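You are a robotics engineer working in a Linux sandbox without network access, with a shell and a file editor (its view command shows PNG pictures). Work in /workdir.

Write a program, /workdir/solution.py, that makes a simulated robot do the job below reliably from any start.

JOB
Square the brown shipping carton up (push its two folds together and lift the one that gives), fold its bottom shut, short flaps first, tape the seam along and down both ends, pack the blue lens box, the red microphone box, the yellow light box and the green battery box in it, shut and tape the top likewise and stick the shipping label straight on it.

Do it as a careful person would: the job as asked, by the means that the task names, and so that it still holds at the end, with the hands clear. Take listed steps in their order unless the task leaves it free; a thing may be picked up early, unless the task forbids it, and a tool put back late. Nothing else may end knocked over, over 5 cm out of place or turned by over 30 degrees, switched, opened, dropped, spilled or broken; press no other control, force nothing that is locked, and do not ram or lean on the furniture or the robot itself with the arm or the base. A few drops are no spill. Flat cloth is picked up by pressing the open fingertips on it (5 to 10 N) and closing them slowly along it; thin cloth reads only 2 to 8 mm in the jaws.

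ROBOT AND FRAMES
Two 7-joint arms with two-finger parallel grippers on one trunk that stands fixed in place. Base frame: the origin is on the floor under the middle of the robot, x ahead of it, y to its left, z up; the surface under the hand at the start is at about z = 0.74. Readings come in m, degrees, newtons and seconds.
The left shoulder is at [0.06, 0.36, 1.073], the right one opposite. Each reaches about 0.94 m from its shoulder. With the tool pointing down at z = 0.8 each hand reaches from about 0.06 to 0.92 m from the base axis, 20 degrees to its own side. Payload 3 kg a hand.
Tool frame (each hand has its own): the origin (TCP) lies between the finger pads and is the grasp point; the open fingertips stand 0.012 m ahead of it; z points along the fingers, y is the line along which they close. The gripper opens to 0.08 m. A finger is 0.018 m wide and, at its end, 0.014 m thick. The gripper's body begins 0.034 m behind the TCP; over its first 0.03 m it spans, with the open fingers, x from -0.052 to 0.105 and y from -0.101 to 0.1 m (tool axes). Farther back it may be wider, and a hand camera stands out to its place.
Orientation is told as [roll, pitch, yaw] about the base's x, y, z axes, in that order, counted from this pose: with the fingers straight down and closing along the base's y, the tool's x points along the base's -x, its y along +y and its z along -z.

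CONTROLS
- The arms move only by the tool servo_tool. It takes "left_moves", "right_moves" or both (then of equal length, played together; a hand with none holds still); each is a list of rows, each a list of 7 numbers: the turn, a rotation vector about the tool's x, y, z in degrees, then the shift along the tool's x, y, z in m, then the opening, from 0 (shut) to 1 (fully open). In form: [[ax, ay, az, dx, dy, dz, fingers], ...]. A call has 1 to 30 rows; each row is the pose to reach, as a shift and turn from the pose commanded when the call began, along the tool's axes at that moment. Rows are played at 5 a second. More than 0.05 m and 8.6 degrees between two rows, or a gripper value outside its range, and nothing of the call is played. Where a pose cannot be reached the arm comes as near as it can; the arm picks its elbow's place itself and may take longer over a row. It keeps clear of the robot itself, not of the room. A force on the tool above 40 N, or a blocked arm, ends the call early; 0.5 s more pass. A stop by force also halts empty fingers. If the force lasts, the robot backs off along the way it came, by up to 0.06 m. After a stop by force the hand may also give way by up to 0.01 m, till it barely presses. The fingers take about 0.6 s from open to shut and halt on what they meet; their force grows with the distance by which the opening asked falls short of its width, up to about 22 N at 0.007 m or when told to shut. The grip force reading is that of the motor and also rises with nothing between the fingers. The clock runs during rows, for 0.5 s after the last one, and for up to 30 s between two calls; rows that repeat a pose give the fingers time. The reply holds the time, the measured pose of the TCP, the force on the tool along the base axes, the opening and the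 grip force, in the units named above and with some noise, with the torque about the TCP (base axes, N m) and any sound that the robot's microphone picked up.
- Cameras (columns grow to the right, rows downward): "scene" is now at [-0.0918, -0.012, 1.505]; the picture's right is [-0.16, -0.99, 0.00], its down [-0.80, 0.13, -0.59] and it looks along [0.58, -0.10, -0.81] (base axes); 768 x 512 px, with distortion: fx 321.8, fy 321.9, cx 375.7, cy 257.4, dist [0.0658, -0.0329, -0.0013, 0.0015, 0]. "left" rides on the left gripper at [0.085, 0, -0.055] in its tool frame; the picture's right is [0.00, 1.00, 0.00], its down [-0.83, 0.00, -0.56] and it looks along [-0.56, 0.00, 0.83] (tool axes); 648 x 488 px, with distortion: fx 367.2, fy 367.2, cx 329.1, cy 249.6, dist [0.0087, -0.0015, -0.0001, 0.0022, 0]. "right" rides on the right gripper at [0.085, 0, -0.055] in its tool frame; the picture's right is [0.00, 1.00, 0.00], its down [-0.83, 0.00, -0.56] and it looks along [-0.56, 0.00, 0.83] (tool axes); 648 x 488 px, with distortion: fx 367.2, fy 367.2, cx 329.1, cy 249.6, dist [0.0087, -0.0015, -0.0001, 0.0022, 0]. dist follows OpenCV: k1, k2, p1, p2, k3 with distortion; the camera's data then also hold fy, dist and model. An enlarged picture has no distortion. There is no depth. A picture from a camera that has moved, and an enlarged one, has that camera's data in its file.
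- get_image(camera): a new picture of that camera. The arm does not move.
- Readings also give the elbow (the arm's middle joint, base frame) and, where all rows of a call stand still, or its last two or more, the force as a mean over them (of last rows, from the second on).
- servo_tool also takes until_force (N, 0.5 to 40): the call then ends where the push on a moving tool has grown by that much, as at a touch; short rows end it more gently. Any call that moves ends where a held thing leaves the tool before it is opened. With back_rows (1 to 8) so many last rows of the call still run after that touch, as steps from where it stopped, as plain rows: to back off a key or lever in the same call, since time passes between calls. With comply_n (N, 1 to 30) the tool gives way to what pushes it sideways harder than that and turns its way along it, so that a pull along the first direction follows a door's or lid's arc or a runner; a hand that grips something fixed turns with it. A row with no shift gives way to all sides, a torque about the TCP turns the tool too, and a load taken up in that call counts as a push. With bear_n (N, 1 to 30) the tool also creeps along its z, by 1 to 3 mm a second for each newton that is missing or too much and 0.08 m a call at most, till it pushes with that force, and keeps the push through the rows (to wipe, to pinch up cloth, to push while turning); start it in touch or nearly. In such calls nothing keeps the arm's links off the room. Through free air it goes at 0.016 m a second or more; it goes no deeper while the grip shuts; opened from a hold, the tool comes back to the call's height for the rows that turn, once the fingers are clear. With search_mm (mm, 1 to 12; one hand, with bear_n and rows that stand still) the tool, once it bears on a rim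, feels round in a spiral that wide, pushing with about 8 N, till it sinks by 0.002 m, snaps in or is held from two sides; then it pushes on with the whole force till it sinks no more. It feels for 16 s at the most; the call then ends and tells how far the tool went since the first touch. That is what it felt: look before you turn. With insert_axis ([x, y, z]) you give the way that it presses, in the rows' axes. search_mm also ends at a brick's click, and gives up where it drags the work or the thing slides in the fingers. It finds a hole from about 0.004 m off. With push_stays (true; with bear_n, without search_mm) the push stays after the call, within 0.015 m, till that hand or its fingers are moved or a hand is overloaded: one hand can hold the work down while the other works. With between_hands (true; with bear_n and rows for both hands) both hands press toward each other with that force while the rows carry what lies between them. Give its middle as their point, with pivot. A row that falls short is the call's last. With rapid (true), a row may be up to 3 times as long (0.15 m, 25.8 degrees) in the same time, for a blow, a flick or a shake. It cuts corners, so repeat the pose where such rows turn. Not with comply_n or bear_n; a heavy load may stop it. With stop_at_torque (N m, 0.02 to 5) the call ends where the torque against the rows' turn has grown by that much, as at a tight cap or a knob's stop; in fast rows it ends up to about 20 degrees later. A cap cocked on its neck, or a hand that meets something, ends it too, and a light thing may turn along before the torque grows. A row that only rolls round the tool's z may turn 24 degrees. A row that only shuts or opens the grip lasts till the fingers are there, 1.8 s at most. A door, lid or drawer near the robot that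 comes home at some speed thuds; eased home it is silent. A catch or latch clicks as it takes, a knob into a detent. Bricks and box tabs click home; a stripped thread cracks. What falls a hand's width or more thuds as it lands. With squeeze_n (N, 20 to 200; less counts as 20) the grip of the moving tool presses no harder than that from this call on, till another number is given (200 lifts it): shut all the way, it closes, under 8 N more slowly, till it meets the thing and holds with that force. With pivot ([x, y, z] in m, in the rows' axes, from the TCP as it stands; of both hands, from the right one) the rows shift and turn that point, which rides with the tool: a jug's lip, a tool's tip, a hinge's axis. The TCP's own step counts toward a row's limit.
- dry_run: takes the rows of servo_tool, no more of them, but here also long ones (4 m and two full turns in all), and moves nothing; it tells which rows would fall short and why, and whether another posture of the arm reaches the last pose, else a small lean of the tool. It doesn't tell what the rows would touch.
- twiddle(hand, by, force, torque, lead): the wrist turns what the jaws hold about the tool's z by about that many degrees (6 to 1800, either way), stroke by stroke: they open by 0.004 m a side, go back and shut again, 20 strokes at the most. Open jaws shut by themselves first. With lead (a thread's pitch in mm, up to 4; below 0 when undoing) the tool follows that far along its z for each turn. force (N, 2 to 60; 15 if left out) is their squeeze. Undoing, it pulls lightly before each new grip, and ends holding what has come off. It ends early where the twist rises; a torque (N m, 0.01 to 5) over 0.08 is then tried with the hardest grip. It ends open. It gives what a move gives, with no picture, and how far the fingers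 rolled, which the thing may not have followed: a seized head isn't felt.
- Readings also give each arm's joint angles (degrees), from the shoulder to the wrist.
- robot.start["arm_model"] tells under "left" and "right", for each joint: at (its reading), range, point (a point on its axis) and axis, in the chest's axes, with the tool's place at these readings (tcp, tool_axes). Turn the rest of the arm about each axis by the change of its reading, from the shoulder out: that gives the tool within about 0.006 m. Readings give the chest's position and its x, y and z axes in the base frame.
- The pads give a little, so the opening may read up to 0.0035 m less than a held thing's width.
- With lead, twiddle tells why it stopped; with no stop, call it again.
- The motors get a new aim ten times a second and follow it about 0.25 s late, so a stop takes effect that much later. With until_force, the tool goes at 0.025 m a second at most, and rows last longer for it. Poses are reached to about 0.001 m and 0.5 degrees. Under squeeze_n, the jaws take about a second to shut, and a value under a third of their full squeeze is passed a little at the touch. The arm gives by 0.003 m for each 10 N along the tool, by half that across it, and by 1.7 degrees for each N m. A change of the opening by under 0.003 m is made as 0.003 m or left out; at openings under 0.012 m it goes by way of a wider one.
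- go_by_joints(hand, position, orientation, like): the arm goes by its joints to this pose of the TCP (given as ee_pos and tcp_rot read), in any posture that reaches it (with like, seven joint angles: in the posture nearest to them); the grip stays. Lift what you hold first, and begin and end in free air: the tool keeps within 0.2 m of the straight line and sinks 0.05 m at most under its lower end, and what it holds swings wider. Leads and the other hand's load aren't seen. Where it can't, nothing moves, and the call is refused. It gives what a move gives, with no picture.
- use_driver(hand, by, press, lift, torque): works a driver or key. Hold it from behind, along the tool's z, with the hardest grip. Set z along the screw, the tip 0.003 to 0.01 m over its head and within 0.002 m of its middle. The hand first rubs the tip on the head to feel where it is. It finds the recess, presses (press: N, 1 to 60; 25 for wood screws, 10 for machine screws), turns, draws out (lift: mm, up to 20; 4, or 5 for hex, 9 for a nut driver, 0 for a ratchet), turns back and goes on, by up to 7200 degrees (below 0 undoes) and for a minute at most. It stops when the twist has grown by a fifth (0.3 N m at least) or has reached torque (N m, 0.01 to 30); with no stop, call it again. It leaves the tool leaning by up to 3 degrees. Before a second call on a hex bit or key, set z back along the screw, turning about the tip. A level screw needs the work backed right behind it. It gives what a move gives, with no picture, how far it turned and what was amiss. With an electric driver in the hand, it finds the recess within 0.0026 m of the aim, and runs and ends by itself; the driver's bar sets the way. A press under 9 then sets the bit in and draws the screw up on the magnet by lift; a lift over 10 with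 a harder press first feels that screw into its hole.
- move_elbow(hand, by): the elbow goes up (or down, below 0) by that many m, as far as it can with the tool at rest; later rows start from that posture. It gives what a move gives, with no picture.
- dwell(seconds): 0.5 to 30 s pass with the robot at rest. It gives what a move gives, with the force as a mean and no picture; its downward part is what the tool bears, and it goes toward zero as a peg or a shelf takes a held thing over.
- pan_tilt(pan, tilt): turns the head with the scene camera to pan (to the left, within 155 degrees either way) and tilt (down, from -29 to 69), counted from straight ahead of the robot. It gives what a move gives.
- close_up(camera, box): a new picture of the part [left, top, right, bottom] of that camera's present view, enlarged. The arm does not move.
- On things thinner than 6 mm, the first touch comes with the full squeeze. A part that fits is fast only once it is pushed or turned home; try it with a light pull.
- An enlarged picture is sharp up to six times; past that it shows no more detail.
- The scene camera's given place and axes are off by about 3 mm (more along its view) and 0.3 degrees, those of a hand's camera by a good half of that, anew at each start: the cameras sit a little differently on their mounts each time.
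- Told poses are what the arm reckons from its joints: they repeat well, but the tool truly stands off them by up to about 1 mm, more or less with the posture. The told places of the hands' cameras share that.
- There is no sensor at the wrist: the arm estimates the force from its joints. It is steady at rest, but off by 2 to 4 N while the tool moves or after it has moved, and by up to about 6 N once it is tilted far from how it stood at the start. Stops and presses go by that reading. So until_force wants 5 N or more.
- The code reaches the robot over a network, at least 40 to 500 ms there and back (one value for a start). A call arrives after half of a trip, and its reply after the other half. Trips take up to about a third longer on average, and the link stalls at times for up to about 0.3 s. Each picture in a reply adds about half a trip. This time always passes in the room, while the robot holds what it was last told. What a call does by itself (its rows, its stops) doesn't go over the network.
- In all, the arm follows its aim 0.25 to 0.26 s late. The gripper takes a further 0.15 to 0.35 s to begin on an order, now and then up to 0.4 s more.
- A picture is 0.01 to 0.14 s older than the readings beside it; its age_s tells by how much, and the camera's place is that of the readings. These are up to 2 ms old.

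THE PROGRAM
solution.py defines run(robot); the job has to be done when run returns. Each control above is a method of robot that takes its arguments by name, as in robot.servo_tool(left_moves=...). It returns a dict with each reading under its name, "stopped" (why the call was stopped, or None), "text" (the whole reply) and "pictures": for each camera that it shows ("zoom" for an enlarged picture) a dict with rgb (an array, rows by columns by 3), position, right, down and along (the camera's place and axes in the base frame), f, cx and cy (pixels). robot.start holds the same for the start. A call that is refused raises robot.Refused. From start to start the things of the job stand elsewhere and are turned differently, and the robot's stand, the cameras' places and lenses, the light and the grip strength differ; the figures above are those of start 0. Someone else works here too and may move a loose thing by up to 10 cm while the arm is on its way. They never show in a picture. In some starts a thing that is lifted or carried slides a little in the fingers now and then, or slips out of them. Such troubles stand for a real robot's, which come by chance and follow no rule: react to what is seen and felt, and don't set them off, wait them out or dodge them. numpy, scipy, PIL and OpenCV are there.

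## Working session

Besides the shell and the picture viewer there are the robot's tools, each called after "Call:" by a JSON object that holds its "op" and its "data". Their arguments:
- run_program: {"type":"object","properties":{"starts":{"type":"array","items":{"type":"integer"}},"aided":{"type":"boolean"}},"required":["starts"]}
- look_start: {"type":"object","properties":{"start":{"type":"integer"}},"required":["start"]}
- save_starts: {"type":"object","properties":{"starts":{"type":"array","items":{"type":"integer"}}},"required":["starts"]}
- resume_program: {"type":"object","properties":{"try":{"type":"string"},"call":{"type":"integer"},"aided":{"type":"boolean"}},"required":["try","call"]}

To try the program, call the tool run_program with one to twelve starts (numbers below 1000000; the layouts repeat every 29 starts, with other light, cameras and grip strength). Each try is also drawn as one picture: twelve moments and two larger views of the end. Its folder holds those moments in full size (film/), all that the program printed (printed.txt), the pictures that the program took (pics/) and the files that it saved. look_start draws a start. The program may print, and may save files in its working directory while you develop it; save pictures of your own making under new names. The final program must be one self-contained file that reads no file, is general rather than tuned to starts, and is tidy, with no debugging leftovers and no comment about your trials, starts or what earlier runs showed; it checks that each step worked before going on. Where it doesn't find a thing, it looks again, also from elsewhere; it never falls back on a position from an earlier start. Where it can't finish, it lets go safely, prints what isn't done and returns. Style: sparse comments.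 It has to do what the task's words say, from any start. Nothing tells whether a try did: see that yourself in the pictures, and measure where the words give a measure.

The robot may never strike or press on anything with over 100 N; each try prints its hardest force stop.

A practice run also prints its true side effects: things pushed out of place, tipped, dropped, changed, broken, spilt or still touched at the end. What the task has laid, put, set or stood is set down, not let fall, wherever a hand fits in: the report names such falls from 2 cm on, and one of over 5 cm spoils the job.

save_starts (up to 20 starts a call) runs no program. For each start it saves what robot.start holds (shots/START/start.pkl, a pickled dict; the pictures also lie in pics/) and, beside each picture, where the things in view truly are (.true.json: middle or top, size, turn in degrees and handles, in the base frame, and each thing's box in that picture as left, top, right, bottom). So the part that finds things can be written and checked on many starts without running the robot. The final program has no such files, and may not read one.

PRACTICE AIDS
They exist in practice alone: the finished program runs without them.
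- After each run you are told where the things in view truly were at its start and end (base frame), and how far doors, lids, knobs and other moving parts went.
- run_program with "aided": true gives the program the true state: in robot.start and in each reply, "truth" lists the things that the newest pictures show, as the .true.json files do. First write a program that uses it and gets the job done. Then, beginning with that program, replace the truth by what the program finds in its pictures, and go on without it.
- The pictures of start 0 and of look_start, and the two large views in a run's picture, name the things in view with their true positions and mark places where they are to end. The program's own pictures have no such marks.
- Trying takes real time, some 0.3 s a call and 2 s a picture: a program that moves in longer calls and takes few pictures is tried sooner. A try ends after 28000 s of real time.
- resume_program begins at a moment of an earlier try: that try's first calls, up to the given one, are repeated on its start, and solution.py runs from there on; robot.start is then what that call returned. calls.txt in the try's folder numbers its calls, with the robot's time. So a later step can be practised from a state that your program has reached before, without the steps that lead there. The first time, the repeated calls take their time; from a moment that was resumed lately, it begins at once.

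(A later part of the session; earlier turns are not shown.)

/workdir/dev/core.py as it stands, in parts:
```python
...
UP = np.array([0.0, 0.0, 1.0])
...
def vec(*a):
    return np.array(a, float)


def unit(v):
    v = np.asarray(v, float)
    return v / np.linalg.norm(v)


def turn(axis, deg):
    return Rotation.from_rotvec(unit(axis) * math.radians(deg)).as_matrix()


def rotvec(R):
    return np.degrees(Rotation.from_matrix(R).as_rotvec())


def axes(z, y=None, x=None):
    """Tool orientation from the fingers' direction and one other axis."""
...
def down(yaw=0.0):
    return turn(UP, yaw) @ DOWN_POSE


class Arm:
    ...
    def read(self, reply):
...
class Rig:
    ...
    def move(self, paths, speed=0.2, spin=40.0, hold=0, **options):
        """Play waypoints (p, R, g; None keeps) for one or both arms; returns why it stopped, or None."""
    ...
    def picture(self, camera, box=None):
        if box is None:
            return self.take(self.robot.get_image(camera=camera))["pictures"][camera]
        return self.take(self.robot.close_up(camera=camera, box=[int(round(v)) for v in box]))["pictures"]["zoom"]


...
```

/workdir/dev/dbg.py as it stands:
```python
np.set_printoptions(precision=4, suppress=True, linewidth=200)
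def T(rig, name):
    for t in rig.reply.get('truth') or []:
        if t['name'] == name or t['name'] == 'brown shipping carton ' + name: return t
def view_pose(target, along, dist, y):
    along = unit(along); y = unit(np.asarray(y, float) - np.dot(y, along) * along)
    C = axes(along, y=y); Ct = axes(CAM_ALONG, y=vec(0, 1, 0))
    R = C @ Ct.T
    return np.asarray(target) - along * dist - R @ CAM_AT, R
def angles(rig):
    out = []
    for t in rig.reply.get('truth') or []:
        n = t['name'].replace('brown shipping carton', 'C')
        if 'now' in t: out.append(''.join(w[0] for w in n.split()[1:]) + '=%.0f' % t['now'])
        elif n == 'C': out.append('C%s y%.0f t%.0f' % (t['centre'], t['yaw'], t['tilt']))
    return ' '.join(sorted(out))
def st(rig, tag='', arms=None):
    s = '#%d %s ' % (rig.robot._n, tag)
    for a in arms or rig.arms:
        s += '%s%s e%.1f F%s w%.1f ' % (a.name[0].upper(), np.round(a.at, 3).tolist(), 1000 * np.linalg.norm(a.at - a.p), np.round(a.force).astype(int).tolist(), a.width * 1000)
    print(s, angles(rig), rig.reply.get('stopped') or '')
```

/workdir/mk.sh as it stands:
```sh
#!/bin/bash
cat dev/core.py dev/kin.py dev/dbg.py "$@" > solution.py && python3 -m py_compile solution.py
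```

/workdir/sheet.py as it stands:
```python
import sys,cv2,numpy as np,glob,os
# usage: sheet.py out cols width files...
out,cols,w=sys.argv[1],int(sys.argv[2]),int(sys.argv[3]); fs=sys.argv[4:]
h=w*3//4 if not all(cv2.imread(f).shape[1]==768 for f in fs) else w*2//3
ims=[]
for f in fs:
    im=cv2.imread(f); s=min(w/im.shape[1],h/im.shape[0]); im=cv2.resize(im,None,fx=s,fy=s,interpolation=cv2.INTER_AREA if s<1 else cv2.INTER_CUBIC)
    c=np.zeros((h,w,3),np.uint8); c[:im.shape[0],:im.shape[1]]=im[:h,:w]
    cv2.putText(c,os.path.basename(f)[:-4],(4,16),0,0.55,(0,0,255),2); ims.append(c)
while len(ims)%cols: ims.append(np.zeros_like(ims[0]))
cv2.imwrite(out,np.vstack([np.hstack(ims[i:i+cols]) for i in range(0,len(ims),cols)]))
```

```bash
cd /workdir
cat > dev/e2.py <<'EOF'
def run(robot):
    rig = Rig(robot); L, R = rig.arms
    rig.picture('scene')
    def frame():
        t = T(rig, 'brown shipping carton'); c = vec(*t['centre'][:2], 0.74); a = math.radians(t['yaw'])
        return c, vec(math.cos(a), math.sin(a), 0), vec(-math.sin(a), math.cos(a), 0)
    for tl, tr, push in ((0, 0, 0.002), (0, 25, 0.002), (0, 25, 0.005), (-20, 25, 0.004)):
        c, ex, ey = frame()
        P = lambda s, z, y=0: c + s * ex + z * UP + y * ey
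        RL, RR = turn(ey, -tl) @ axes(-UP, x=ex), turn(ey, tr) @ axes(-UP, x=-ex)
        # pushing corner of the fingertips -> TCP
        cl, cr = RL @ vec(0.009, 0, 0.012), RR @ vec(0.009, 0, 0.012)
        zl, zr = 0.001 + max(0, 0.018 * math.sin(math.radians(tl))), 0.001 + max(0, 0.018 * math.sin(math.radians(tr)))
        zr = min(zr, 0.007)
        if tr: 
            RR = turn(ey, 15) @ axes(-UP, x=-ex); cr = RR @ vec(0.009, 0, 0.012); zr = 0.0052
        go = lambda sl, hl, sr, hr, **k: rig.move({L: [(P(sl, zl + hl) - cl, RL, 0.6)], R: [(P(sr, zr + hr) - cr, RR, 0.6)]}, **k)
        go(-0.118, 0.1, 0.278, 0.1); go(-0.118, 0, 0.278, 0, speed=0.1); st(rig, 'down %d %d' % (tl, tr))
        s0 = -0.11 + push - 0.002 * (tl < 0)
        go(s0, 0, 0.27, 0, speed=0.02, hold=2); st(rig, 'push')
        for th in (10, 20):
            s, z = 0.16 * (math.cos(math.radians(th)) - 1), 0.16 * math.sin(math.radians(th - 2))
            go(s0 - s * 0.5, 0, 0.27, z, speed=0.03, hold=2); st(rig, 'th%d' % th)
        go(s0, 0, 0.27, 0, speed=0.05); go(-0.118, 0, 0.278, 0, speed=0.05); go(-0.118, 0.1, 0.278, 0.1)
EOF
./mk.sh dev/e2.py
cat > dev/dbg2.txt <<'EOF'
EOF
python3 - <<'EOF'
s=open('/workdir/dev/dbg.py').read()
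s=s.replace("if 'now' in t: out.append","if 'now' in t and (abs(t['now']) > 0.9 or ALL): out.append").replace("def T(","ALL = False\ndef T(")
s=s.replace("rig.reply.get('stopped') or '')","(rig.reply.get('stopped') or '')[:90])")
open('/workdir/dev/dbg.py','w').write(s)
EOF
./mk.sh dev/e2.py
```

```text
(no output)
```

Call:
{"op": "run_program", "data": {"starts": [25], "aided": true}}

```text
start 25: the program ran to its end; ended at 58 s after 33 calls; force stops 4, the hardest at 40 N; side effects: none; picture: runs/010_start25/film.png
truly, at the start (base frame, m): brown shipping carton middle [0.557, 0.113, 0.742], turned -92.0 degrees; blue lens box middle [0.708, 0.387, 0.766], turned -86.0 degrees; brown shipping carton inside top [0.512, 0.115, 0.823], turned -92.0 degrees; red microphone box middle [0.682, 0.299, 0.76], turned -2.0 degrees; yellow light box middle [0.575, 0.389, 0.759], turned 3.0 degrees; green battery box middle [0.558, 0.299, 0.758], turned -5.0 degrees; shipping label middle [0.7, -0.397, 0.825], turned -90.0 degrees; brown shipping carton back bottom flap middle [0.459, -0.043, 0.751], turned to 0.0 degrees (shut 90.0, open 0.0); brown shipping carton back wall middle [0.551, -0.047, 0.751], turned to 178.0 degrees (shut 90.0, open 0.0); brown shipping carton back top flap middle [0.642, -0.05, 0.751], turned to 0.0 degrees (shut 90.0, open 0.0); brown shipping carton front bottom flap middle [0.466, 0.117, 0.742], turned to 0.0 degrees (shut 90.0, open 0.0); shallow goods tray middle [0.63, 0.345, 0.747], turned -90.0 degrees; brown shipping carton left bottom flap middle [0.471, 0.147, 0.748], turned to 0.0 degrees (shut 90.0, open 0.0); brown shipping carton left wall middle [0.558, 0.143, 0.748], turned to 2.0 degrees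 (shut 90.0, open 0.0); brown shipping carton front top flap middle [0.648, 0.109, 0.742], turned to 0.0 degrees (shut 90.0, open 0.0); brown shipping carton left top flap middle [0.646, 0.14, 0.748], turned to 0.0 degrees (shut 90.0, open 0.0)
truly, at the end (base frame, m): brown shipping carton middle [0.557, 0.113, 0.742], turned -92.0 degrees; blue lens box middle [0.711, 0.391, 0.766], turned -87.0 degrees; brown shipping carton inside top [0.513, 0.114, 0.823], turned -92.0 degrees; red microphone box middle [0.683, 0.304, 0.76], turned -3.0 degrees; yellow light box middle [0.577, 0.394, 0.759], turned 2.0 degrees; green battery box middle [0.559, 0.305, 0.758], turned -6.0 degrees; shipping label middle [0.7, -0.397, 0.825], turned -90.0 degrees; brown shipping carton left wall middle [0.558, 0.143, 0.748], turned to 2.0 degrees (shut 90.0, open 0.0); brown shipping carton back wall middle [0.552, -0.047, 0.751], turned to 178.0 degrees (shut 90.0, open 0.0); brown shipping carton left top flap middle [0.645, 0.14, 0.748], turned to 0.0 degrees (shut 90.0, open 0.0); brown shipping carton left bottom flap middle [0.471, 0.146, 0.748], turned to 0.0 degrees (shut 90.0, open 0.0); red tape gun middle [0.64, -0.272, 0.779], turned 0.0 degrees; shallow goods tray middle [0.632, 0.35, 0.747], turned -91.0 degrees; brown shipping carton back bottom flap middle [0.461, -0.044, 0.751], turned to 0.0 degrees (shut 90.0, open 0.0); brown shipping carton back top flap middle [0.643, -0.05, 0.751], turned to 0.0 degrees (shut 90.0, open 0.0); brown shipping carton front top flap middle [0.648, 0.11, 0.742], turned to 0.0 degrees (shut 90.0, open 0.0)
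truly, parts that move: brown shipping carton back bottom flap turns from 90 (shut) to 0 (open) degrees: 0 at the start, 0 to 0 on the way, 0 at the end; brown shipping carton back wall turns from 90 (shut) to 0 (open) degrees: 178 at the start, 178 to 178 on the way, 178 at the end; brown shipping carton back top flap turns from 90 (shut) to 0 (open) degrees: 0 at the start, 0 to 0 on the way, 0 at the end; brown shipping carton front bottom flap turns from 90 (shut) to 0 (open) degrees: 0 at the start, 0 to 0.1 on the way, 0.1 at the end; brown shipping carton left bottom flap turns from 90 (shut) to 0 (open) degrees: 0 at the start, 0 to 0 on the way, 0 at the end; brown shipping carton left wall turns from 90 (shut) to 0 (open) degrees: 2 at the start, 2 to 2 on the way, 2 at the end; brown shipping carton front top flap turns from 90 (shut) to 0 (open) degrees: 0 at the start, 0 to 0 on the way, 0 at the end; brown shipping carton left top flap turns from 90 (shut) to 0 (open) degrees: 0 at the start, 0 to 0 on the way, 0 at the end
ush L[0.564, 0.232, 0.766] e13.5 F[-1, 10, 28] w48.1 R[0.547, -0.166, 0.754] e0.8 F[1, 1, 0] w48.1  C[0.557, 0.114, 0.742] y-92 t0 bw=178 lw=2 
#6 th10 L[0.565, 0.232, 0.766] e13.5 F[1, 11, 27] w48.1 R[0.547, -0.166, 0.776] e1.0 F[0, 1, 0] w48.1  C[0.557, 0.114, 0.742] y-92 t0 bw=178 lw=2 
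#7 th20 L[0.565, 0.228, 0.766] e13.5 F[1, 10, 27] w48.1 R[0.546, -0.165, 0.803] e1.4 F[0, 1, 0] w48.1  C[0.557, 0.114, 0.742] y-92 t0 bw=178 lw=2 
#12 down 0 25 L[0.562, 0.24, 0.766] e0.0 F[0, -1, -1] w48.1 R[0.547, -0.175, 0.768] e0.0 F[0, 0, -2] w48.1  C[0.557, 0.114, 0.742] y-92 t0 bw=178 lw=2 stopped in row 5 (left hand): the force on the tool passed its limit at 40 N (the readings
#13 push L[0.564, 0.234, 0.766] e13.3 F[-2, 9, 27] w48.1 R[0.546, -0.168, 0.755] e1.6 F[0, 0, 0] w48.1  C[0.557, 0.114, 0.742] y-92 t0 bw=178 lw=2 
#14 th10 L[0.564, 0.233, 0.766] e13.5 F[-3, 10, 27] w48.1 R[0.546, -0.167, 0.778] e1.2 F[0, 1, -2] w48.1  C[0.557, 0.114, 0.742] y-92 t0 bw=178 lw=2 
#15 th20 L[0.564, 0.23, 0.766] e13.8 F[0, 10, 27] w48.1 R[0.546, -0.168, 0.804] e1.1 F[-1, 1, -1] w48.1  C[0.557, 0.114, 0.742] y-92 t0 bw=178 lw=2 
#20 down 0 25 L[0.561, 0.241, 0.766] e0.0 F[1, -1, 0] w48.1 R[0.547, -0.176, 0.767] e0.0 F[0, 1, -2] w48.1  C[0.557, 0.114, 0.742] y-92 t0 bw=178 lw=2 stopped in row 5 (left hand): the force on the tool passed its limit at 40 N (the readings
#21 push L[0.564, 0.231, 0.766] e13.4 F[-2, 10, 30] w48.3 R[0.547, -0.167, 0.756] e2.0 F[0, 0, -1] w48.1  C[0.557, 0.114, 0.742] y-92 t0 bw=178 lw=2 
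#22 th10 L[0.564, 0.23, 0.766] e13.9 F[-2, 10, 28] w48.3 R[0.547, -0.167, 0.778] e1.8 F[-1, 2, -1] w48.1  C[0.557, 0.114, 0.742] y-92 t0 bw=178 lw=2 
#23 th20 L[0.564, 0.226, 0.766] e13.6 F[-1, 9, 28] w48.1 R[0.546, -0.167, 0.806] e2.3 F[0, 1, -2] w48.1  C[0.557, 0.114, 0.742] y-92 t0 bw=178 lw=2 
#28 down -20 25 L[0.561, 0.236, 0.765] e0.0 F[0, 0, 0] w48.3 R[0.547, -0.175, 0.765] e0.0 F[0, 1, -1] w48.1  C[0.557, 0.114, 0.742] y-92 t0 bw=178 lw=2 stopped in row 5 (left hand): the force on the tool passed its limit at 40 N (the readings
#29 push L[0.562, 0.228, 0.757] e2.4 F[-1, 2, 3] w48.1 R[0.547, -0.168, 0.754] e0.7 F[0, 0, 0] w48.1  C[0.557, 0.113, 0.742] y-92 t0 bw=178 lw=2 
#30 th10 L[0.562, 0.227, 0.756] e2.5 F[-1, 3, 2] w48.1 R[0.547, -0.168, 0.778] e0.9 F[0, -2, -2] w48.1  C[0.557, 0.113, 0.748] y-92 t3 bw=178 lw=2 
#31 th20 L[0.562, 0.224, 0.756] e3.3 F[0, 5, 2] w48.1 R[0.547, -0.168, 0.804] e0.7 F[0, 0, -1] w48.1  C[0.557, 0.11, 0.756] y-92 t8 bw=178 lw=2
```

```bash
cd /workdir; cat > dev/e2.py <<'EOF'
def run(robot):
    rig = Rig(robot); L, R = rig.arms
    rig.picture('scene')
    def frame():
        t = T(rig, 'brown shipping carton'); c = vec(*t['centre'][:2], 0.74); a = math.radians(t['yaw'])
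        return c, vec(math.cos(a), math.sin(a), 0), vec(-math.sin(a), math.cos(a), 0)
    c, ex, ey = frame()
    rig.move({L: [(c - 0.05 * ex + 0.1 * UP, down(0), 1)], R: [(c + 0.21 * ex + 0.1 * UP, down(0), 1)]})
    rig.move({L: [(c - 0.05 * ex + 0.0185 * UP,)], R: [(c + 0.21 * ex + 0.0225 * UP,)]}, speed=0.1, hold=2); st(rig, 'press')
    rig.move({a: [(a.p + 0.028 * ex,)] for a in rig.arms}, speed=0.05); st(rig, 'drag')
    rig.move({a: [(a.p + 0.08 * UP,)] for a in rig.arms})
    for tl, tr, lift in ((10, 15, 'R'), (-15, -15, 'R'), (10, -15, 'L'), (0, 0, 'L')):
        c, ex, ey = frame()
        P = lambda s, z, y=0: c + s * ex + z * UP + y * ey
        RL, RR = turn(ey, -tl) @ axes(-UP, x=ex), turn(ey, tr) @ axes(-UP, x=-ex)
        cl, cr = RL @ vec(0.009, 0, 0.012), RR @ vec(0.009, 0, 0.012)
        zl, zr = 0.0005 + max(0, 0.018 * math.sin(math.radians(tl))), 0.0005 + max(0, 0.018 * math.sin(math.radians(tr)))
        go = lambda sl, hl, sr, hr, **k: rig.move({L: [(P(sl, zl + hl) - cl, RL, 0.6)], R: [(P(sr, zr + hr) - cr, RR, 0.6)]}, **k)
        go(-0.12, 0.08, 0.28, 0.08); go(-0.12, 0, 0.28, 0, speed=0.1)
        print('--', tl, tr, lift)
        for push in (0.003, 0.007, 0.010):
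            go(-0.11 + push, 0, 0.27 - push, 0, speed=0.02, hold=2); print(L.force, R.force, angles(rig), rig.reply['stopped'])
        for z in (0.01, 0.03):
            go(-0.11 + push, z * (lift == 'L'), 0.27 - push, z * (lift == 'R'), speed=0.03, hold=2); print(z, L.force, R.force, angles(rig), rig.reply['stopped'])
        go(-0.11, 0, 0.27, 0, speed=0.05); go(-0.12, 0, 0.28, 0, speed=0.05); go(-0.12, 0.08, 0.28, 0.08)
EOF
./mk.sh dev/e2.py
```

```text
(no output)
```

Call:
{"op": "run_program", "data": {"starts": [25], "aided": true}}

```text
start 25: the program ran to its end; ended at 72 s after 45 calls; force stops 5, the hardest at 40 N; side effects: none; picture: runs/011_start25/film.png
truly, at the start (base frame, m): brown shipping carton middle [0.557, 0.113, 0.742], turned -92.0 degrees; blue lens box middle [0.708, 0.387, 0.766], turned -86.0 degrees; brown shipping carton inside top [0.512, 0.115, 0.823], turned -92.0 degrees; red microphone box middle [0.682, 0.299, 0.76], turned -2.0 degrees; yellow light box middle [0.575, 0.389, 0.759], turned 3.0 degrees; green battery box middle [0.558, 0.299, 0.758], turned -5.0 degrees; shipping label middle [0.7, -0.397, 0.825], turned -90.0 degrees; brown shipping carton back bottom flap middle [0.459, -0.043, 0.751], turned to 0.0 degrees (shut 90.0, open 0.0); brown shipping carton back wall middle [0.551, -0.047, 0.751], turned to 178.0 degrees (shut 90.0, open 0.0); brown shipping carton back top flap middle [0.642, -0.05, 0.751], turned to 0.0 degrees (shut 90.0, open 0.0); brown shipping carton front bottom flap middle [0.466, 0.117, 0.742], turned to 0.0 degrees (shut 90.0, open 0.0); shallow goods tray middle [0.63, 0.345, 0.747], turned -90.0 degrees; brown shipping carton left bottom flap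 middle [0.471, 0.147, 0.748], turned to 0.0 degrees (shut 90.0, open 0.0); brown shipping carton left wall middle [0.558, 0.143, 0.748], turned to 2.0 degrees (shut 90.0, open 0.0); brown shipping carton front top flap middle [0.648, 0.109, 0.742], turned to 0.0 degrees (shut 90.0, open 0.0); brown shipping carton left top flap middle [0.646, 0.14, 0.748], turned to 0.0 degrees (shut 90.0, open 0.0)
truly, at the end (base frame, m): brown shipping carton middle [0.558, 0.095, 0.742], turned -93.0 degrees; blue lens box middle [0.708, 0.387, 0.766], turned -86.0 degrees; brown shipping carton inside top [0.513, 0.097, 0.823], turned -93.0 degrees; red microphone box middle [0.682, 0.299, 0.76], turned -2.0 degrees; yellow light box middle [0.575, 0.389, 0.759], turned 3.0 degrees; green battery box middle [0.558, 0.299, 0.758], turned -5.0 degrees; shipping label middle [0.704, -0.407, 0.825], turned -87.0 degrees; brown shipping carton left wall middle [0.559, 0.125, 0.748], turned to 2.0 degrees (shut 90.0, open 0.0); brown shipping carton back wall middle [0.549, -0.065, 0.751], turned to 178.0 degrees (shut 90.0, open 0.0); brown shipping carton left top flap middle [0.647, 0.12, 0.748], turned to 0.0 degrees (shut 90.0, open 0.0); brown shipping carton left bottom flap middle [0.472, 0.129, 0.748], turned to 0.0 degrees (shut 90.0, open 0.0); shallow goods tray middle [0.63, 0.345, 0.747], turned -90.0 degrees; red tape gun middle [0.646, -0.296, 0.779], turned 5.0 degrees; brown shipping carton back top flap middle [0.641, -0.07, 0.751], turned to 0.0 degrees (shut 90.0, open 0.0); brown shipping carton back bottom flap middle [0.458, -0.06, 0.751], turned to 0.1 degrees (shut 90.0, open 0.0); brown shipping carton front top flap middle [0.649, 0.09, 0.742], turned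 to 0.2 degrees (shut 90.0, open 0.0)
truly, parts that move: brown shipping carton back bottom flap turns from 90 (shut) to 0 (open) degrees: 0 at the start, 0 to 0.1 on the way, 0.1 at the end; brown shipping carton back wall turns from 90 (shut) to 0 (open) degrees: 178 at the start, 170.5 to 178 on the way, 178 at the end; brown shipping carton back top flap turns from 90 (shut) to 0 (open) degrees: 0 at the start, 0 to 0 on the way, 0 at the end; brown shipping carton front bottom flap turns from 90 (shut) to 0 (open) degrees: 0 at the start, 0 to 0.1 on the way, 0.1 at the end; brown shipping carton left bottom flap turns from 90 (shut) to 0 (open) degrees: 0 at the start, 0 to 0 on the way, 0 at the end; brown shipping carton left wall turns from 90 (shut) to 0 (open) degrees: 2 at the start, 2 to 9.5 on the way, 2 at the end; brown shipping carton front top flap turns from 90 (shut) to 0 (open) degrees: 0 at the start, 0 to 0.2 on the way, 0.2 at the end; brown shipping carton left top flap turns from 90 (shut) to 0 (open) degrees: 0 at the start, 0 to 0 on the way, 0 at the end
L[0.56, 0.162, 0.762] e3.9 F[-3, 2, 9] w79.8 R[0.55, -0.097, 0.765] e2.5 F[-2, -1, 6] w80.0  C[0.557, 0.113, 0.742] y-92 t0 bw=178 lw=2 
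#5 drag L[0.56, 0.135, 0.762] e4.3 F[-2, 5, 9] w79.4 R[0.55, -0.123, 0.765] e3.2 F[-1, 4, 7] w79.8  C[0.558, 0.087, 0.742] y-92 t0 bw=178 lw=2 
-- 10 15 R
[-0.6  3.5  0.1] [-5.1 -5.1 18.2] C[0.557, 0.086, 0.742] y-92 t0 bw=178 lw=2 None
[ 0.  11.1  0.3] [ -6.4 -14.6  18.6] C[0.557, 0.086, 0.742] y-92 t0 bw=178 lw=2 None
[ 0.7 18.7  1.9] [ -7.  -21.7  19.2] C[0.558, 0.087, 0.742] y-92 t0 bw=178 lw=2 None
0.01 [ 0.5 19.6  1.3] [ -2.2 -19.1   5.3] C[0.558, 0.087, 0.743] y-93 t1 bw=178 lw=2 None
0.03 [0.2 0.1 0. ] [-0.7  1.1 -2.1] C[0.557, 0.077, 0.742] y-92 t0 bw=178 lw=2 None
-- -15 -15 R
[ 1.1 -0.5 -0.4] [-0.1  0.   1.8] C[0.556, 0.069, 0.742] y-92 t0 bw=178 lw=2 stopped in row 6 (right hand): the force on the tool passed its limit at 40 N (the readings are from after the stop); the commanded pose is now the measured one
[-0.2 13.4  6.8] [ -0.5 -22.6  24. ] C[0.556, 0.069, 0.742] y-92 t0 bw=178 lw=2 None
[ 0.  19.8  8. ] [ -1.2 -27.1  25.5] C[0.556, 0.069, 0.742] y-92 t0 bw=178 lw=2 None
0.01 [-0.3 20.6  9.7] [  1.4 -22.5  -0.1] C[0.555, 0.07, 0.742] y-92 t0 bw=178 lw=2 None
0.03 [-0.2 20.9  9.6] [ -0.1 -18.2   0.4] C[0.555, 0.07, 0.748] y-93 t3 bw=178 lw=2 None
-- 10 -15 L
[-0.3  0.8 -0.8] [-0.6  0.1  0. ] C[0.555, 0.07, 0.742] y-92 t0 bw=178 lw=2 stopped in row 4 (right hand): the force on the tool passed its limit at 40 N (the readings are from after the stop); the commanded pose is now the measured one
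[ 0.3  0.4 -1.2] [0.8 0.4 0.1] C[0.555, 0.07, 0.742] y-92 t0 bw=178 lw=2 stopped in row 3 (right hand): the force on the tool passed its limit at 40 N (the readings are from after the stop); the commanded pose is now the measured one
[-0.2 18.6  4.2] [ -1.8 -24.4  21.8] C[0.555, 0.07, 0.742] y-92 t0 bw=178 lw=2 None
0.01 [-0.5  0.2  0.6] [ 0.2 -1.1  1.3] C[0.557, 0.083, 0.743] y-93 t1 bw=178 lw=2 None
0.03 [-0.4  0.7 -2. ] [ 0.3 -0.5  0.4] C[0.557, 0.083, 0.742] y-93 t0 bw=178 lw=2 None
-- 0 0 L
[-1.5  6.9  0.3] [ 0.3 -5.8  1.2] C[0.558, 0.094, 0.742] y-93 t0 bw=178 lw=2 None
[-1.5 15.3  1.1] [ -0.8 -13.3   2.6] C[0.558, 0.094, 0.742] y-93 t0 bw=178 lw=2 None
[-1.  21.8  1.7] [ -0.7 -20.2   3.5] C[0.558, 0.094, 0.742] y-93 t0 bw=178 lw=2 None
0.01 [ 0.8 17.9 -2.8] [ -1.  -20.1   2.6] C[0.558, 0.094, 0.747] y-93 t2 bw=176 lw=4 None
0.03 [ 0.4 16.5 -1.2] [ -2.1 -19.4   3.6] C[0.558, 0.094, 0.757] y-93 t8 bw=170 lw=10 None
```

```bash
cd /workdir
cat > dev/e2.py <<'EOF'
def run(robot):
    rig = Rig(robot); L, R = rig.arms
    rig.picture('scene')
    def frame():
        t = T(rig, 'brown shipping carton'); c = vec(*t['centre'][:2], 0.74); a = math.radians(t['yaw'])
        return c, vec(math.cos(a), math.sin(a), 0), vec(-math.sin(a), math.cos(a), 0)
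    c, ex, ey = frame()
    rig.move({L: [(c - 0.05 * ex + 0.1 * UP, down(0), 1)], R: [(c + 0.21 * ex + 0.1 * UP, down(0), 1)]})
    rig.move({L: [(c - 0.05 * ex + 0.0185 * UP,)], R: [(c + 0.21 * ex + 0.0225 * UP,)]}, speed=0.1, hold=2)
    rig.move({a: [(a.p + 0.018 * ex,), (a.p + 0.018 * ex + 0.06 * UP,)] for a in rig.arms}, speed=0.08)
    c, ex, ey = frame()
    P = lambda s, z, y=0: c + s * ex + z * UP + y * ey
    def pose(th, push, tl, tr, hr=0.0):
        t = math.radians(th)
        RL, RR = turn(ey, tl) @ axes(-UP, x=-ex), turn(ey, tr) @ axes(-UP, x=-ex)
        sa = -0.11 + 0.05 * (1 - math.cos(t))
        A = P(sa, 0.004 + 0.22 * math.sin(t)); B = P(sa + 0.22 * math.cos(t) + 0.16, 0.0105 + hr)
        d = unit(B - A)
        return {L: (A + d * (push - 0.004 * math.sin(t)) - RL @ vec(-0.009, 0, 0.0085), RL, 0.6), R: (B - ex * push - RR @ vec(0.009, 0, 0.002), RR, 0.6)}
    def go(*ps, **k): return rig.move({a: [p[a] for p in ps] for a in rig.arms}, **k)
    p = pose(0, -0.008, 0, 0)
    go({a: (p[a][0] + 0.06 * UP,) + p[a][1:] for a in p}); go(p, speed=0.1)
    go(pose(0, 0.009, 0, 0), speed=0.03, hold=1); st(rig)
    go(pose(4, 0.009, 0, 0), pose(8, 0.008, 0, 0), pose(12, 0.007, 0, 0), speed=0.04); st(rig)
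    go(pose(16, 0.006, 0, 0), pose(20, 0.005, 0, 0), pose(25, 0.005, 3, 3), speed=0.05); st(rig)
    go(*[pose(t, 0.004, t * 0.6 - 12, t - 22, 0.003) for t in (30, 35, 40, 45)], speed=0.05); st(rig)
    rig.picture('scene', [200,130,560,370])
    go(*[pose(t, 0.004, t * 0.6 - 12, t - 22, 0.006) for t in (50, 55, 60)], speed=0.05); st(rig)
    rig.picture('scene', [200,130,560,370])
    for i in range(4):
        rig.go(R, R.p + 0.012 * ex + 0.002 * UP, speed=0.03, hold=1); st(rig)
    rig.move({L: [(L.p - 0.05 * ex + 0.1 * UP,)], R: [(R.p + 0.15 * UP,)]}, speed=0.05); st(rig)
    robot.dwell(seconds=3)
    rig.picture('scene', [200,130,560,370]); st(rig)
EOF
./mk.sh dev/e2.py
```

```text
(no output)
```

Call:
{"op": "run_program", "data": {"starts": [25], "aided": true}}

```text
start 25: the program ran to its end; ended at 36 s after 20 calls; force stops 4, the hardest at 40 N; side effects: none; picture: runs/012_start25/film.png
truly, at the start (base frame, m): brown shipping carton middle [0.557, 0.113, 0.742], turned -92.0 degrees; blue lens box middle [0.708, 0.387, 0.766], turned -86.0 degrees; brown shipping carton inside top [0.512, 0.115, 0.823], turned -92.0 degrees; red microphone box middle [0.682, 0.299, 0.76], turned -2.0 degrees; yellow light box middle [0.575, 0.389, 0.759], turned 3.0 degrees; green battery box middle [0.558, 0.299, 0.758], turned -5.0 degrees; shipping label middle [0.7, -0.397, 0.825], turned -90.0 degrees; brown shipping carton back bottom flap middle [0.459, -0.043, 0.751], turned to 0.0 degrees (shut 90.0, open 0.0); brown shipping carton back wall middle [0.551, -0.047, 0.751], turned to 178.0 degrees (shut 90.0, open 0.0); brown shipping carton back top flap middle [0.642, -0.05, 0.751], turned to 0.0 degrees (shut 90.0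, open 0.0); brown shipping carton front bottom flap middle [0.466, 0.117, 0.742], turned to 0.0 degrees (shut 90.0, open 0.0); shallow goods tray middle [0.63, 0.345, 0.747], turned -90.0 degrees; brown shipping carton left bottom flap middle [0.471, 0.147, 0.748], turned to 0.0 degrees (shut 90.0, open 0.0); brown shipping carton left wall middle [0.558, 0.143, 0.748], turned to 2.0 degrees (shut 90.0, open 0.0); brown shipping carton front top flap middle [0.648, 0.109, 0.742], turned to 0.0 degrees (shut 90.0, open 0.0); brown shipping carton left top flap middle [0.646, 0.14, 0.748], turned to 0.0 degrees (shut 90.0, open 0.0)
truly, at the end (base frame, m): brown shipping carton middle [0.556, 0.158, 0.742], turned -93.0 degrees; blue lens box middle [0.713, 0.401, 0.766], turned -89.0 degrees; brown shipping carton inside top [0.511, 0.161, 0.823], turned -93.0 degrees; red microphone box middle [0.682, 0.315, 0.76], turned -5.0 degrees; yellow light box middle [0.58, 0.411, 0.759], turned 0.0 degrees; green battery box middle [0.558, 0.322, 0.758], turned -8.0 degrees; shipping label middle [0.7, -0.397, 0.825], turned -90.0 degrees; red tape gun middle [0.64, -0.272, 0.779], turned 0.0 degrees; brown shipping carton right wall middle [0.545, -0.032, 0.745], turned to 2.0 degrees (shut 90.0, open 0.0); brown shipping carton right top flap middle [0.632, -0.036, 0.745], turned to -0.0 degrees (shut 90.0, open 0.0); brown shipping carton back wall middle [0.547, -0.001, 0.751], turned to 178.0 degrees (shut 90.0, open 0.0); brown shipping carton right bottom flap middle [0.458, -0.027, 0.745], turned to 0.1 degrees (shut 90.0, open 0.0); brown shipping carton back top flap middle [0.638, -0.006, 0.751], turned to 0.3 degrees (shut 90.0, open 0.0); packing tool board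 middle [0.64, -0.335, 0.745], turned -90.0 degrees; brown shipping carton back bottom flap middle [0.455, 0.004, 0.751], turned to 0.1 degrees (shut 90.0, open 0.0); brown shipping carton left wall middle [0.557, 0.188, 0.748], turned to 2.0 degrees (shut 90.0, open 0.0)
truly, parts that move: brown shipping carton back bottom flap turns from 90 (shut) to 0 (open) degrees: 0 at the start, 0 to 0.1 on the way, 0.1 at the end; brown shipping carton back wall turns from 90 (shut) to 0 (open) degrees: 178 at the start, 177.7 to 178 on the way, 178 at the end; brown shipping carton back top flap turns from 90 (shut) to 0 (open) degrees: 0 at the start, 0 to 0.3 on the way, 0.3 at the end; brown shipping carton front bottom flap turns from 90 (shut) to 0 (open) degrees: 0 at the start, 0 to 0.1 on the way, 0.1 at the end; brown shipping carton left bottom flap turns from 90 (shut) to 0 (open) degrees: 0 at the start, 0 to 0.2 on the way, 0.2 at the end; brown shipping carton left wall turns from 90 (shut) to 0 (open) degrees: 2 at the start, 2 to 2.3 on the way, 2 at the end; brown shipping carton front top flap turns from 90 (shut) to 0 (open) degrees: 0 at the start, -0.1 to 0.1 on the way, 0 at the end; brown shipping carton left top flap turns from 90 (shut) to 0 (open) degrees: 0 at the start, 0 to 0.3 on the way, 0.3 at the end
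#8  L[0.564, 0.22, 0.753] e8.4 F[-1, 17, 0] w48.1 R[0.542, -0.176, 0.752] e8.1 F[-1, -20, 1] w48.1  C[0.558, 0.103, 0.742] y-93 t0 bw=178 lw=2 
#9  L[0.564, 0.22, 0.797] e6.8 F[0, 15, -3] w48.1 R[0.542, -0.174, 0.752] e8.2 F[-1, -19, 1] w48.1  C[0.558, 0.104, 0.773] y-93 t7 bw=178 lw=2 
#10  L[0.564, 0.22, 0.816] e0.0 F[-1, 0, 1] w48.1 R[0.543, -0.171, 0.753] e0.0 F[0, 0, 0] w48.1  C[0.557, 0.109, 0.742] y-93 t0 bw=178 lw=2 stopped in row 4 (right hand): the force on the tool passed its limit at 40 N (the reading
#11  L[0.561, 0.206, 0.896] e0.0 F[-1, 0, -1] w48.1 R[0.546, -0.133, 0.754] e0.0 F[0, 0, -1] w48.1  C[0.556, 0.149, 0.742] y-93 t0 bw=178 lw=2 stopped in row 11 (right hand): the force on the tool passed its limit at 40 N (the readin
#13  L[0.562, 0.202, 0.908] e0.0 F[0, -1, 0] w48.1 R[0.544, -0.125, 0.755] e0.0 F[1, 1, 0] w48.1  C[0.556, 0.158, 0.742] y-93 t0 bw=178 lw=2 stopped in row 3 (right hand): the force on the tool passed its limit at 40 N (the reading
#15  L[0.562, 0.204, 0.908] e1.1 F[1, 0, -1] w48.1 R[0.544, -0.137, 0.757] e0.3 F[1, 2, -1] w48.1  C[0.556, 0.158, 0.742] y-93 t0 bw=178 lw=2 
#16  L[0.562, 0.203, 0.908] e1.0 F[1, 0, -1] w48.1 R[0.544, -0.149, 0.758] e0.7 F[0, 2, -1] w48.1  C[0.556, 0.158, 0.742] y-93 t0 bw=178 lw=2 
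#17  L[0.562, 0.204, 0.908] e1.1 F[1, 0, -1] w48.1 R[0.543, -0.161, 0.76] e1.1 F[0, 1, -1] w48.1  C[0.556, 0.158, 0.742] y-93 t0 bw=178 lw=2 
#18  L[0.562, 0.204, 0.908] e1.1 F[1, 0, -1] w48.1 R[0.542, -0.173, 0.763] e0.3 F[0, 1, -1] w48.1  C[0.556, 0.158, 0.742] y-93 t0 bw=178 lw=2 
#19  L[0.564, 0.254, 1.008] e1.3 F[0, -2, -2] w48.1 R[0.542, -0.174, 0.912] e1.2 F[0, 1, -2] w48.1  C[0.556, 0.158, 0.742] y-93 t0 bw=178 lw=2 
#21  L[0.564, 0.254, 1.008] e1.3 F[0, -2, -2] w48.1 R[0.542, -0.174, 0.912] e1.2 F[0, 1, -2] w48.1  C[0.556, 0.158, 0.742] y-93 t0 bw=178 lw=2
```

```bash
cd /workdir; d=$(ls -d runs/* | tail -1); python3 sheet.py v/a.png 3 500 $d/pics/*zoom.png
```

```text
(no output)
```

View /workdir/v/a.png

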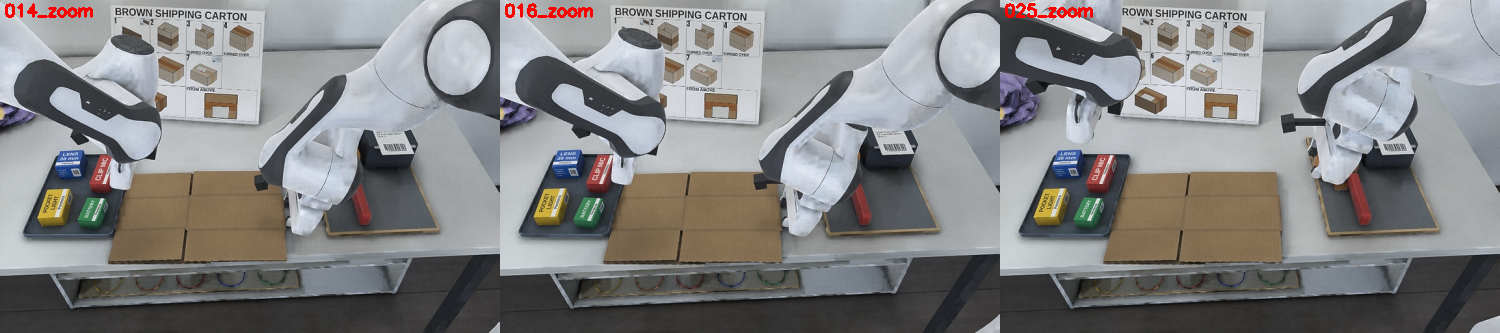

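```bash
cd /workdir; cat > dev/e2.py <<'EOF'
def run(robot):
    rig = Rig(robot); L, R = rig.arms
    rig.picture('scene')
    def frame():
        t = T(rig, 'brown shipping carton'); c = vec(*t['centre'][:2], 0.74); a = math.radians(t['yaw'])
        return c, vec(math.cos(a), math.sin(a), 0), vec(-math.sin(a), math.cos(a), 0)
    c, ex, ey = frame()
    rig.move({L: [(c - 0.05 * ex + 0.1 * UP, down(0), 1)], R: [(c + 0.21 * ex + 0.1 * UP, down(0), 1)]})
    rig.move({L: [(c - 0.05 * ex + 0.0185 * UP,)], R: [(c + 0.21 * ex + 0.0225 * UP,)]}, speed=0.1, hold=2)
    rig.move({a: [(a.p + 0.018 * ex,), (a.p + 0.018 * ex + 0.06 * UP,)] for a in rig.arms}, speed=0.08)
    c, ex, ey = frame()
    P = lambda s, z, y=0: c + s * ex + z * UP + y * ey
    def pose(h, push, tl, tr):
        RL, RR = turn(ey, tl) @ axes(-UP, x=-ex), turn(ey, tr) @ axes(-UP, x=-ex)
        A = P(-0.11, 0.001 + h + 0.018 * max(0, -math.sin(math.radians(tl)))); B = P(0.27, 0.001 + 0.018 * max(0, math.sin(math.radians(tr))))
        return {L: (A + ex * push - RL @ vec(-0.009, 0, 0.012), RL, 0.6), R: (B - ex * push - RR @ vec(0.009, 0, 0.012), RR, 0.6)}
    def go(*ps, **k): return rig.move({a: [p[a] for p in ps] for a in rig.arms}, **k)
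    p = pose(0, -0.008, 0, 0)
    go({a: (p[a][0] + 0.06 * UP,) + p[a][1:] for a in p}); go(p, speed=0.1)
    for push, tl, tr in ((0.013, 0, 0), (0.009, 0, 0), (0.011, 4, -4), (0.011, -4, 4), (0.011, 4, 4), (0.011, -4, -4)):
        go(pose(0, -0.003, tl, tr), pose(0, push, tl, tr), speed=0.03, hold=1)
        s = '%s F%.0f tilt %.1f %.1f d%.4f:' % ((push, tl, tr), (L.force - R.force) @ -ex / 2, rotvec(L.rot @ L.R.T) @ ey, rotvec(R.rot @ R.R.T) @ ey, (R.at - L.at) @ ex)
        for h in (0.006, 0.012, 0.02):
            go(pose(h, push, tl, tr), speed=0.01, hold=1)
            t = T(rig, 'brown shipping carton'); s += ' [%.1f z%.3f F%.0f]' % (T(rig, 'left wall')['now'], t['centre'][2], (L.force - R.force) @ -ex / 2)
        print(s)
        go(pose(0.002, 0.003, tl, tr), pose(0, -0.003, tl, tr), speed=0.03)
EOF
./mk.sh dev/e2.py
```

```text
(no output)
```

Call:
{"op": "run_program", "data": {"starts": [25], "aided": true}}

```text
start 25: the program ran to its end; ended at 66 s after 36 calls; force stops 0; side effects: none; picture: runs/013_start25/film.png
truly, at the start (base frame, m): brown shipping carton middle [0.557, 0.113, 0.742], turned -92.0 degrees; blue lens box middle [0.708, 0.387, 0.766], turned -86.0 degrees; brown shipping carton inside top [0.512, 0.115, 0.823], turned -92.0 degrees; red microphone box middle [0.682, 0.299, 0.76], turned -2.0 degrees; yellow light box middle [0.575, 0.389, 0.759], turned 3.0 degrees; green battery box middle [0.558, 0.299, 0.758], turned -5.0 degrees; shipping label middle [0.7, -0.397, 0.825], turned -90.0 degrees; brown shipping carton back bottom flap middle [0.459, -0.043, 0.751], turned to 0.0 degrees (shut 90.0, open 0.0); brown shipping carton back wall middle [0.551, -0.047, 0.751], turned to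 178.0 degrees (shut 90.0, open 0.0); brown shipping carton back top flap middle [0.642, -0.05, 0.751], turned to 0.0 degrees (shut 90.0, open 0.0); brown shipping carton front bottom flap middle [0.466, 0.117, 0.742], turned to 0.0 degrees (shut 90.0, open 0.0); shallow goods tray middle [0.63, 0.345, 0.747], turned -90.0 degrees; brown shipping carton left bottom flap middle [0.471, 0.147, 0.748], turned to 0.0 degrees (shut 90.0, open 0.0); brown shipping carton left wall middle [0.558, 0.143, 0.748], turned to 2.0 degrees (shut 90.0, open 0.0); brown shipping carton front top flap middle [0.648, 0.109, 0.742], turned to 0.0 degrees (shut 90.0, open 0.0); brown shipping carton left top flap middle [0.646, 0.14, 0.748], turned to 0.0 degrees (shut 90.0, open 0.0)
truly, at the end (base frame, m): brown shipping carton middle [0.559, 0.098, 0.742], turned -93.0 degrees; blue lens box middle [0.708, 0.387, 0.766], turned -86.0 degrees; brown shipping carton inside top [0.514, 0.101, 0.823], turned -93.0 degrees; red microphone box middle [0.682, 0.299, 0.76], turned -2.0 degrees; yellow light box middle [0.575, 0.389, 0.759], turned 3.0 degrees; green battery box middle [0.558, 0.299, 0.758], turned -5.0 degrees; brown shipping carton left wall middle [0.56, 0.128, 0.748], turned to 2.0 degrees (shut 90.0, open 0.0); brown shipping carton back wall middle [0.551, -0.061, 0.751], turned to 178.0 degrees (shut 90.0, open 0.0); brown shipping carton left top flap middle [0.648, 0.124, 0.748], turned to 0.0 degrees (shut 90.0, open 0.0); brown shipping carton left bottom flap middle [0.473, 0.133, 0.748], turned to 0.0 degrees (shut 90.0, open 0.0); shallow goods tray middle [0.63, 0.345, 0.747], turned -90.0 degrees; red tape gun middle [0.64, -0.272, 0.779], turned 0.0 degrees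; brown shipping carton back bottom flap middle [0.459, -0.057, 0.751], turned to 0.0 degrees (shut 90.0, open 0.0); brown shipping carton back top flap middle [0.642, -0.066, 0.751], turned to 0.0 degrees (shut 90.0, open 0.0); brown shipping carton front top flap middle [0.65, 0.094, 0.742], turned to 0.1 degrees (shut 90.0, open 0.0); brown shipping carton front bottom flap middle [0.468, 0.103, 0.742], turned to 0.1 degrees (shut 90.0, open 0.0)
truly, parts that move: brown shipping carton back bottom flap turns from 90 (shut) to 0 (open) degrees: 0 at the start, 0 to 0 on the way, 0 at the end; brown shipping carton back wall turns from 90 (shut) to 0 (open) degrees: 178 at the start, 173 to 178 on the way, 178 at the end; brown shipping carton back top flap turns from 90 (shut) to 0 (open) degrees: 0 at the start, 0 to 0 on the way, 0 at the end; brown shipping carton front bottom flap turns from 90 (shut) to 0 (open) degrees: 0 at the start, 0 to 0.1 on the way, 0.1 at the end; brown shipping carton left bottom flap turns from 90 (shut) to 0 (open) degrees: 0 at the start, 0 to 0 on the way, 0 at the end; brown shipping carton left wall turns from 90 (shut) to 0 (open) degrees: 2 at the start, 2 to 7 on the way, 2 at the end; brown shipping carton front top flap turns from 90 (shut) to 0 (open) degrees: 0 at the start, 0 to 0.1 on the way, 0.1 at the end; brown shipping carton left top flap turns from 90 (shut) to 0 (open) degrees: 0 at the start, 0 to 0 on the way, 0 at the end
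(0.013, 0, 0) F27 tilt 0.9 -0.5 d0.3962: [3.1 z0.744 F28] [4.5 z0.747 F26] [6.7 z0.751 F27]
(0.009, 0, 0) F18 tilt 0.7 -0.3 d0.3963: [2.0 z0.745 F18] [4.6 z0.747 F17] [6.9 z0.751 F17]
(0.011, 4, -4) F22 tilt 0.9 -0.0 d0.3956: [2.9 z0.744 F22] [4.6 z0.747 F22] [6.7 z0.751 F22]
(0.011, -4, 4) F23 tilt 0.7 -0.5 d0.3974: [3.2 z0.745 F22] [4.7 z0.748 F23] [6.9 z0.752 F22]
(0.011, 4, 4) F21 tilt 0.7 -0.5 d0.3961: [2.8 z0.744 F22] [4.6 z0.747 F21] [6.7 z0.752 F21]
(0.011, -4, -4) F22 tilt 0.4 -0.5 d0.3969: [3.3 z0.745 F22] [4.8 z0.748 F22] [7.0 z0.752 F22]
```

```bash
cd /workdir
cat > dev/e2.py <<'EOF'
def run(robot):
    rig = Rig(robot); L, R = rig.arms
    rig.picture('scene')
    def frame():
        t = T(rig, 'brown shipping carton'); c = vec(*t['centre'][:2], 0.74); a = math.radians(t['yaw'])
        return c, vec(math.cos(a), math.sin(a), 0), vec(-math.sin(a), math.cos(a), 0)
    c, ex, ey = frame()
    rig.move({L: [(c - 0.05 * ex + 0.1 * UP, down(0), 1)], R: [(c + 0.21 * ex + 0.1 * UP, down(0), 1)]})
    rig.move({L: [(c - 0.05 * ex + 0.0185 * UP,)], R: [(c + 0.21 * ex + 0.0225 * UP,)]}, speed=0.1, hold=2)
    rig.move({a: [(a.p + 0.018 * ex,), (a.p + 0.018 * ex + 0.06 * UP,)] for a in rig.arms}, speed=0.08)
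    c, ex, ey = frame()
    P = lambda s, z, y=0: c + s * ex + z * UP + y * ey
    def pose(th, push, hl, hr, tl=0, tr=0):
        t = math.radians(th)
        d = math.sqrt(0.22 ** 2 + 0.16 ** 2 + 2 * 0.22 * 0.16 * math.cos(t)) + 0.008 * math.sin(t / 2)
        w = math.sqrt(d * d - (hl - hr) ** 2)
        RL, RR = turn(ey, -tl) @ axes(-UP, x=-ex), turn(ey, tr) @ axes(-UP, x=-ex)
        A = P(0.08 - w / 2, 0.005 + hl); B = P(0.08 + w / 2, 0.005 + hr); u = unit(B - A)
        return {L: (A + u * push - RL @ vec(-0.009, 0, 0.008), RL, 0.6), R: (B - u * push - RR @ vec(0.009, 0, 0.008), RR, 0.6)}
    def go(*ps, **k): return rig.move({a: [p[a] for p in ps] for a in rig.arms}, **k)
    p = pose(0, -0.008, 0, 0)
    go({a: (p[a][0] + 0.06 * UP,) + p[a][1:] for a in p}); go(p, speed=0.1)
    go(pose(0, 0.0125, 0, 0), speed=0.03, hold=1); st(rig)
    go(pose(0, 0.0125, 0.02, 0), speed=0.01); st(rig)
    go(pose(10, 0.010, 0.04, 0), pose(15, 0.007, 0.06, 0), speed=0.03); st(rig)
    go(pose(20, 0.004, 0.09, 0.03), pose(25, 0.003, 0.16, 0.15, 10, 10), speed=0.08); st(rig)
    for th in (45, 70, 90, 110):
        go(pose(th, 0.002, 0.17, 0.17, 10 + th / 6, 10 + th / 6), speed=0.05, hold=3); st(rig)
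    rig.picture('scene', [200,130,560,370])
    go(pose(110, 0.002, 0.152, 0.152, 28, 28), speed=0.05)
    for th in (100, 90, 80, 70):
        t = math.radians(th); h = 0.22 * 0.16 * math.sin(t) / math.sqrt(0.22 ** 2 + 0.16 ** 2 + 2 * 0.22 * 0.16 * math.cos(t))
        go(pose(th, 0.002, h, h, 28, 28), speed=0.05, hold=3); st(rig)
    rig.picture('scene', [200,130,560,370])
    rig.move({L: [(L.p - 0.1 * ex + 0.1 * UP,)], R: [(R.p + 0.1 * ex + 0.1 * UP,)]}, speed=0.05); st(rig)
    rig.picture('scene', [200,130,560,370]); st(rig)
EOF
./mk.sh dev/e2.py
```

```text
(no output)
```

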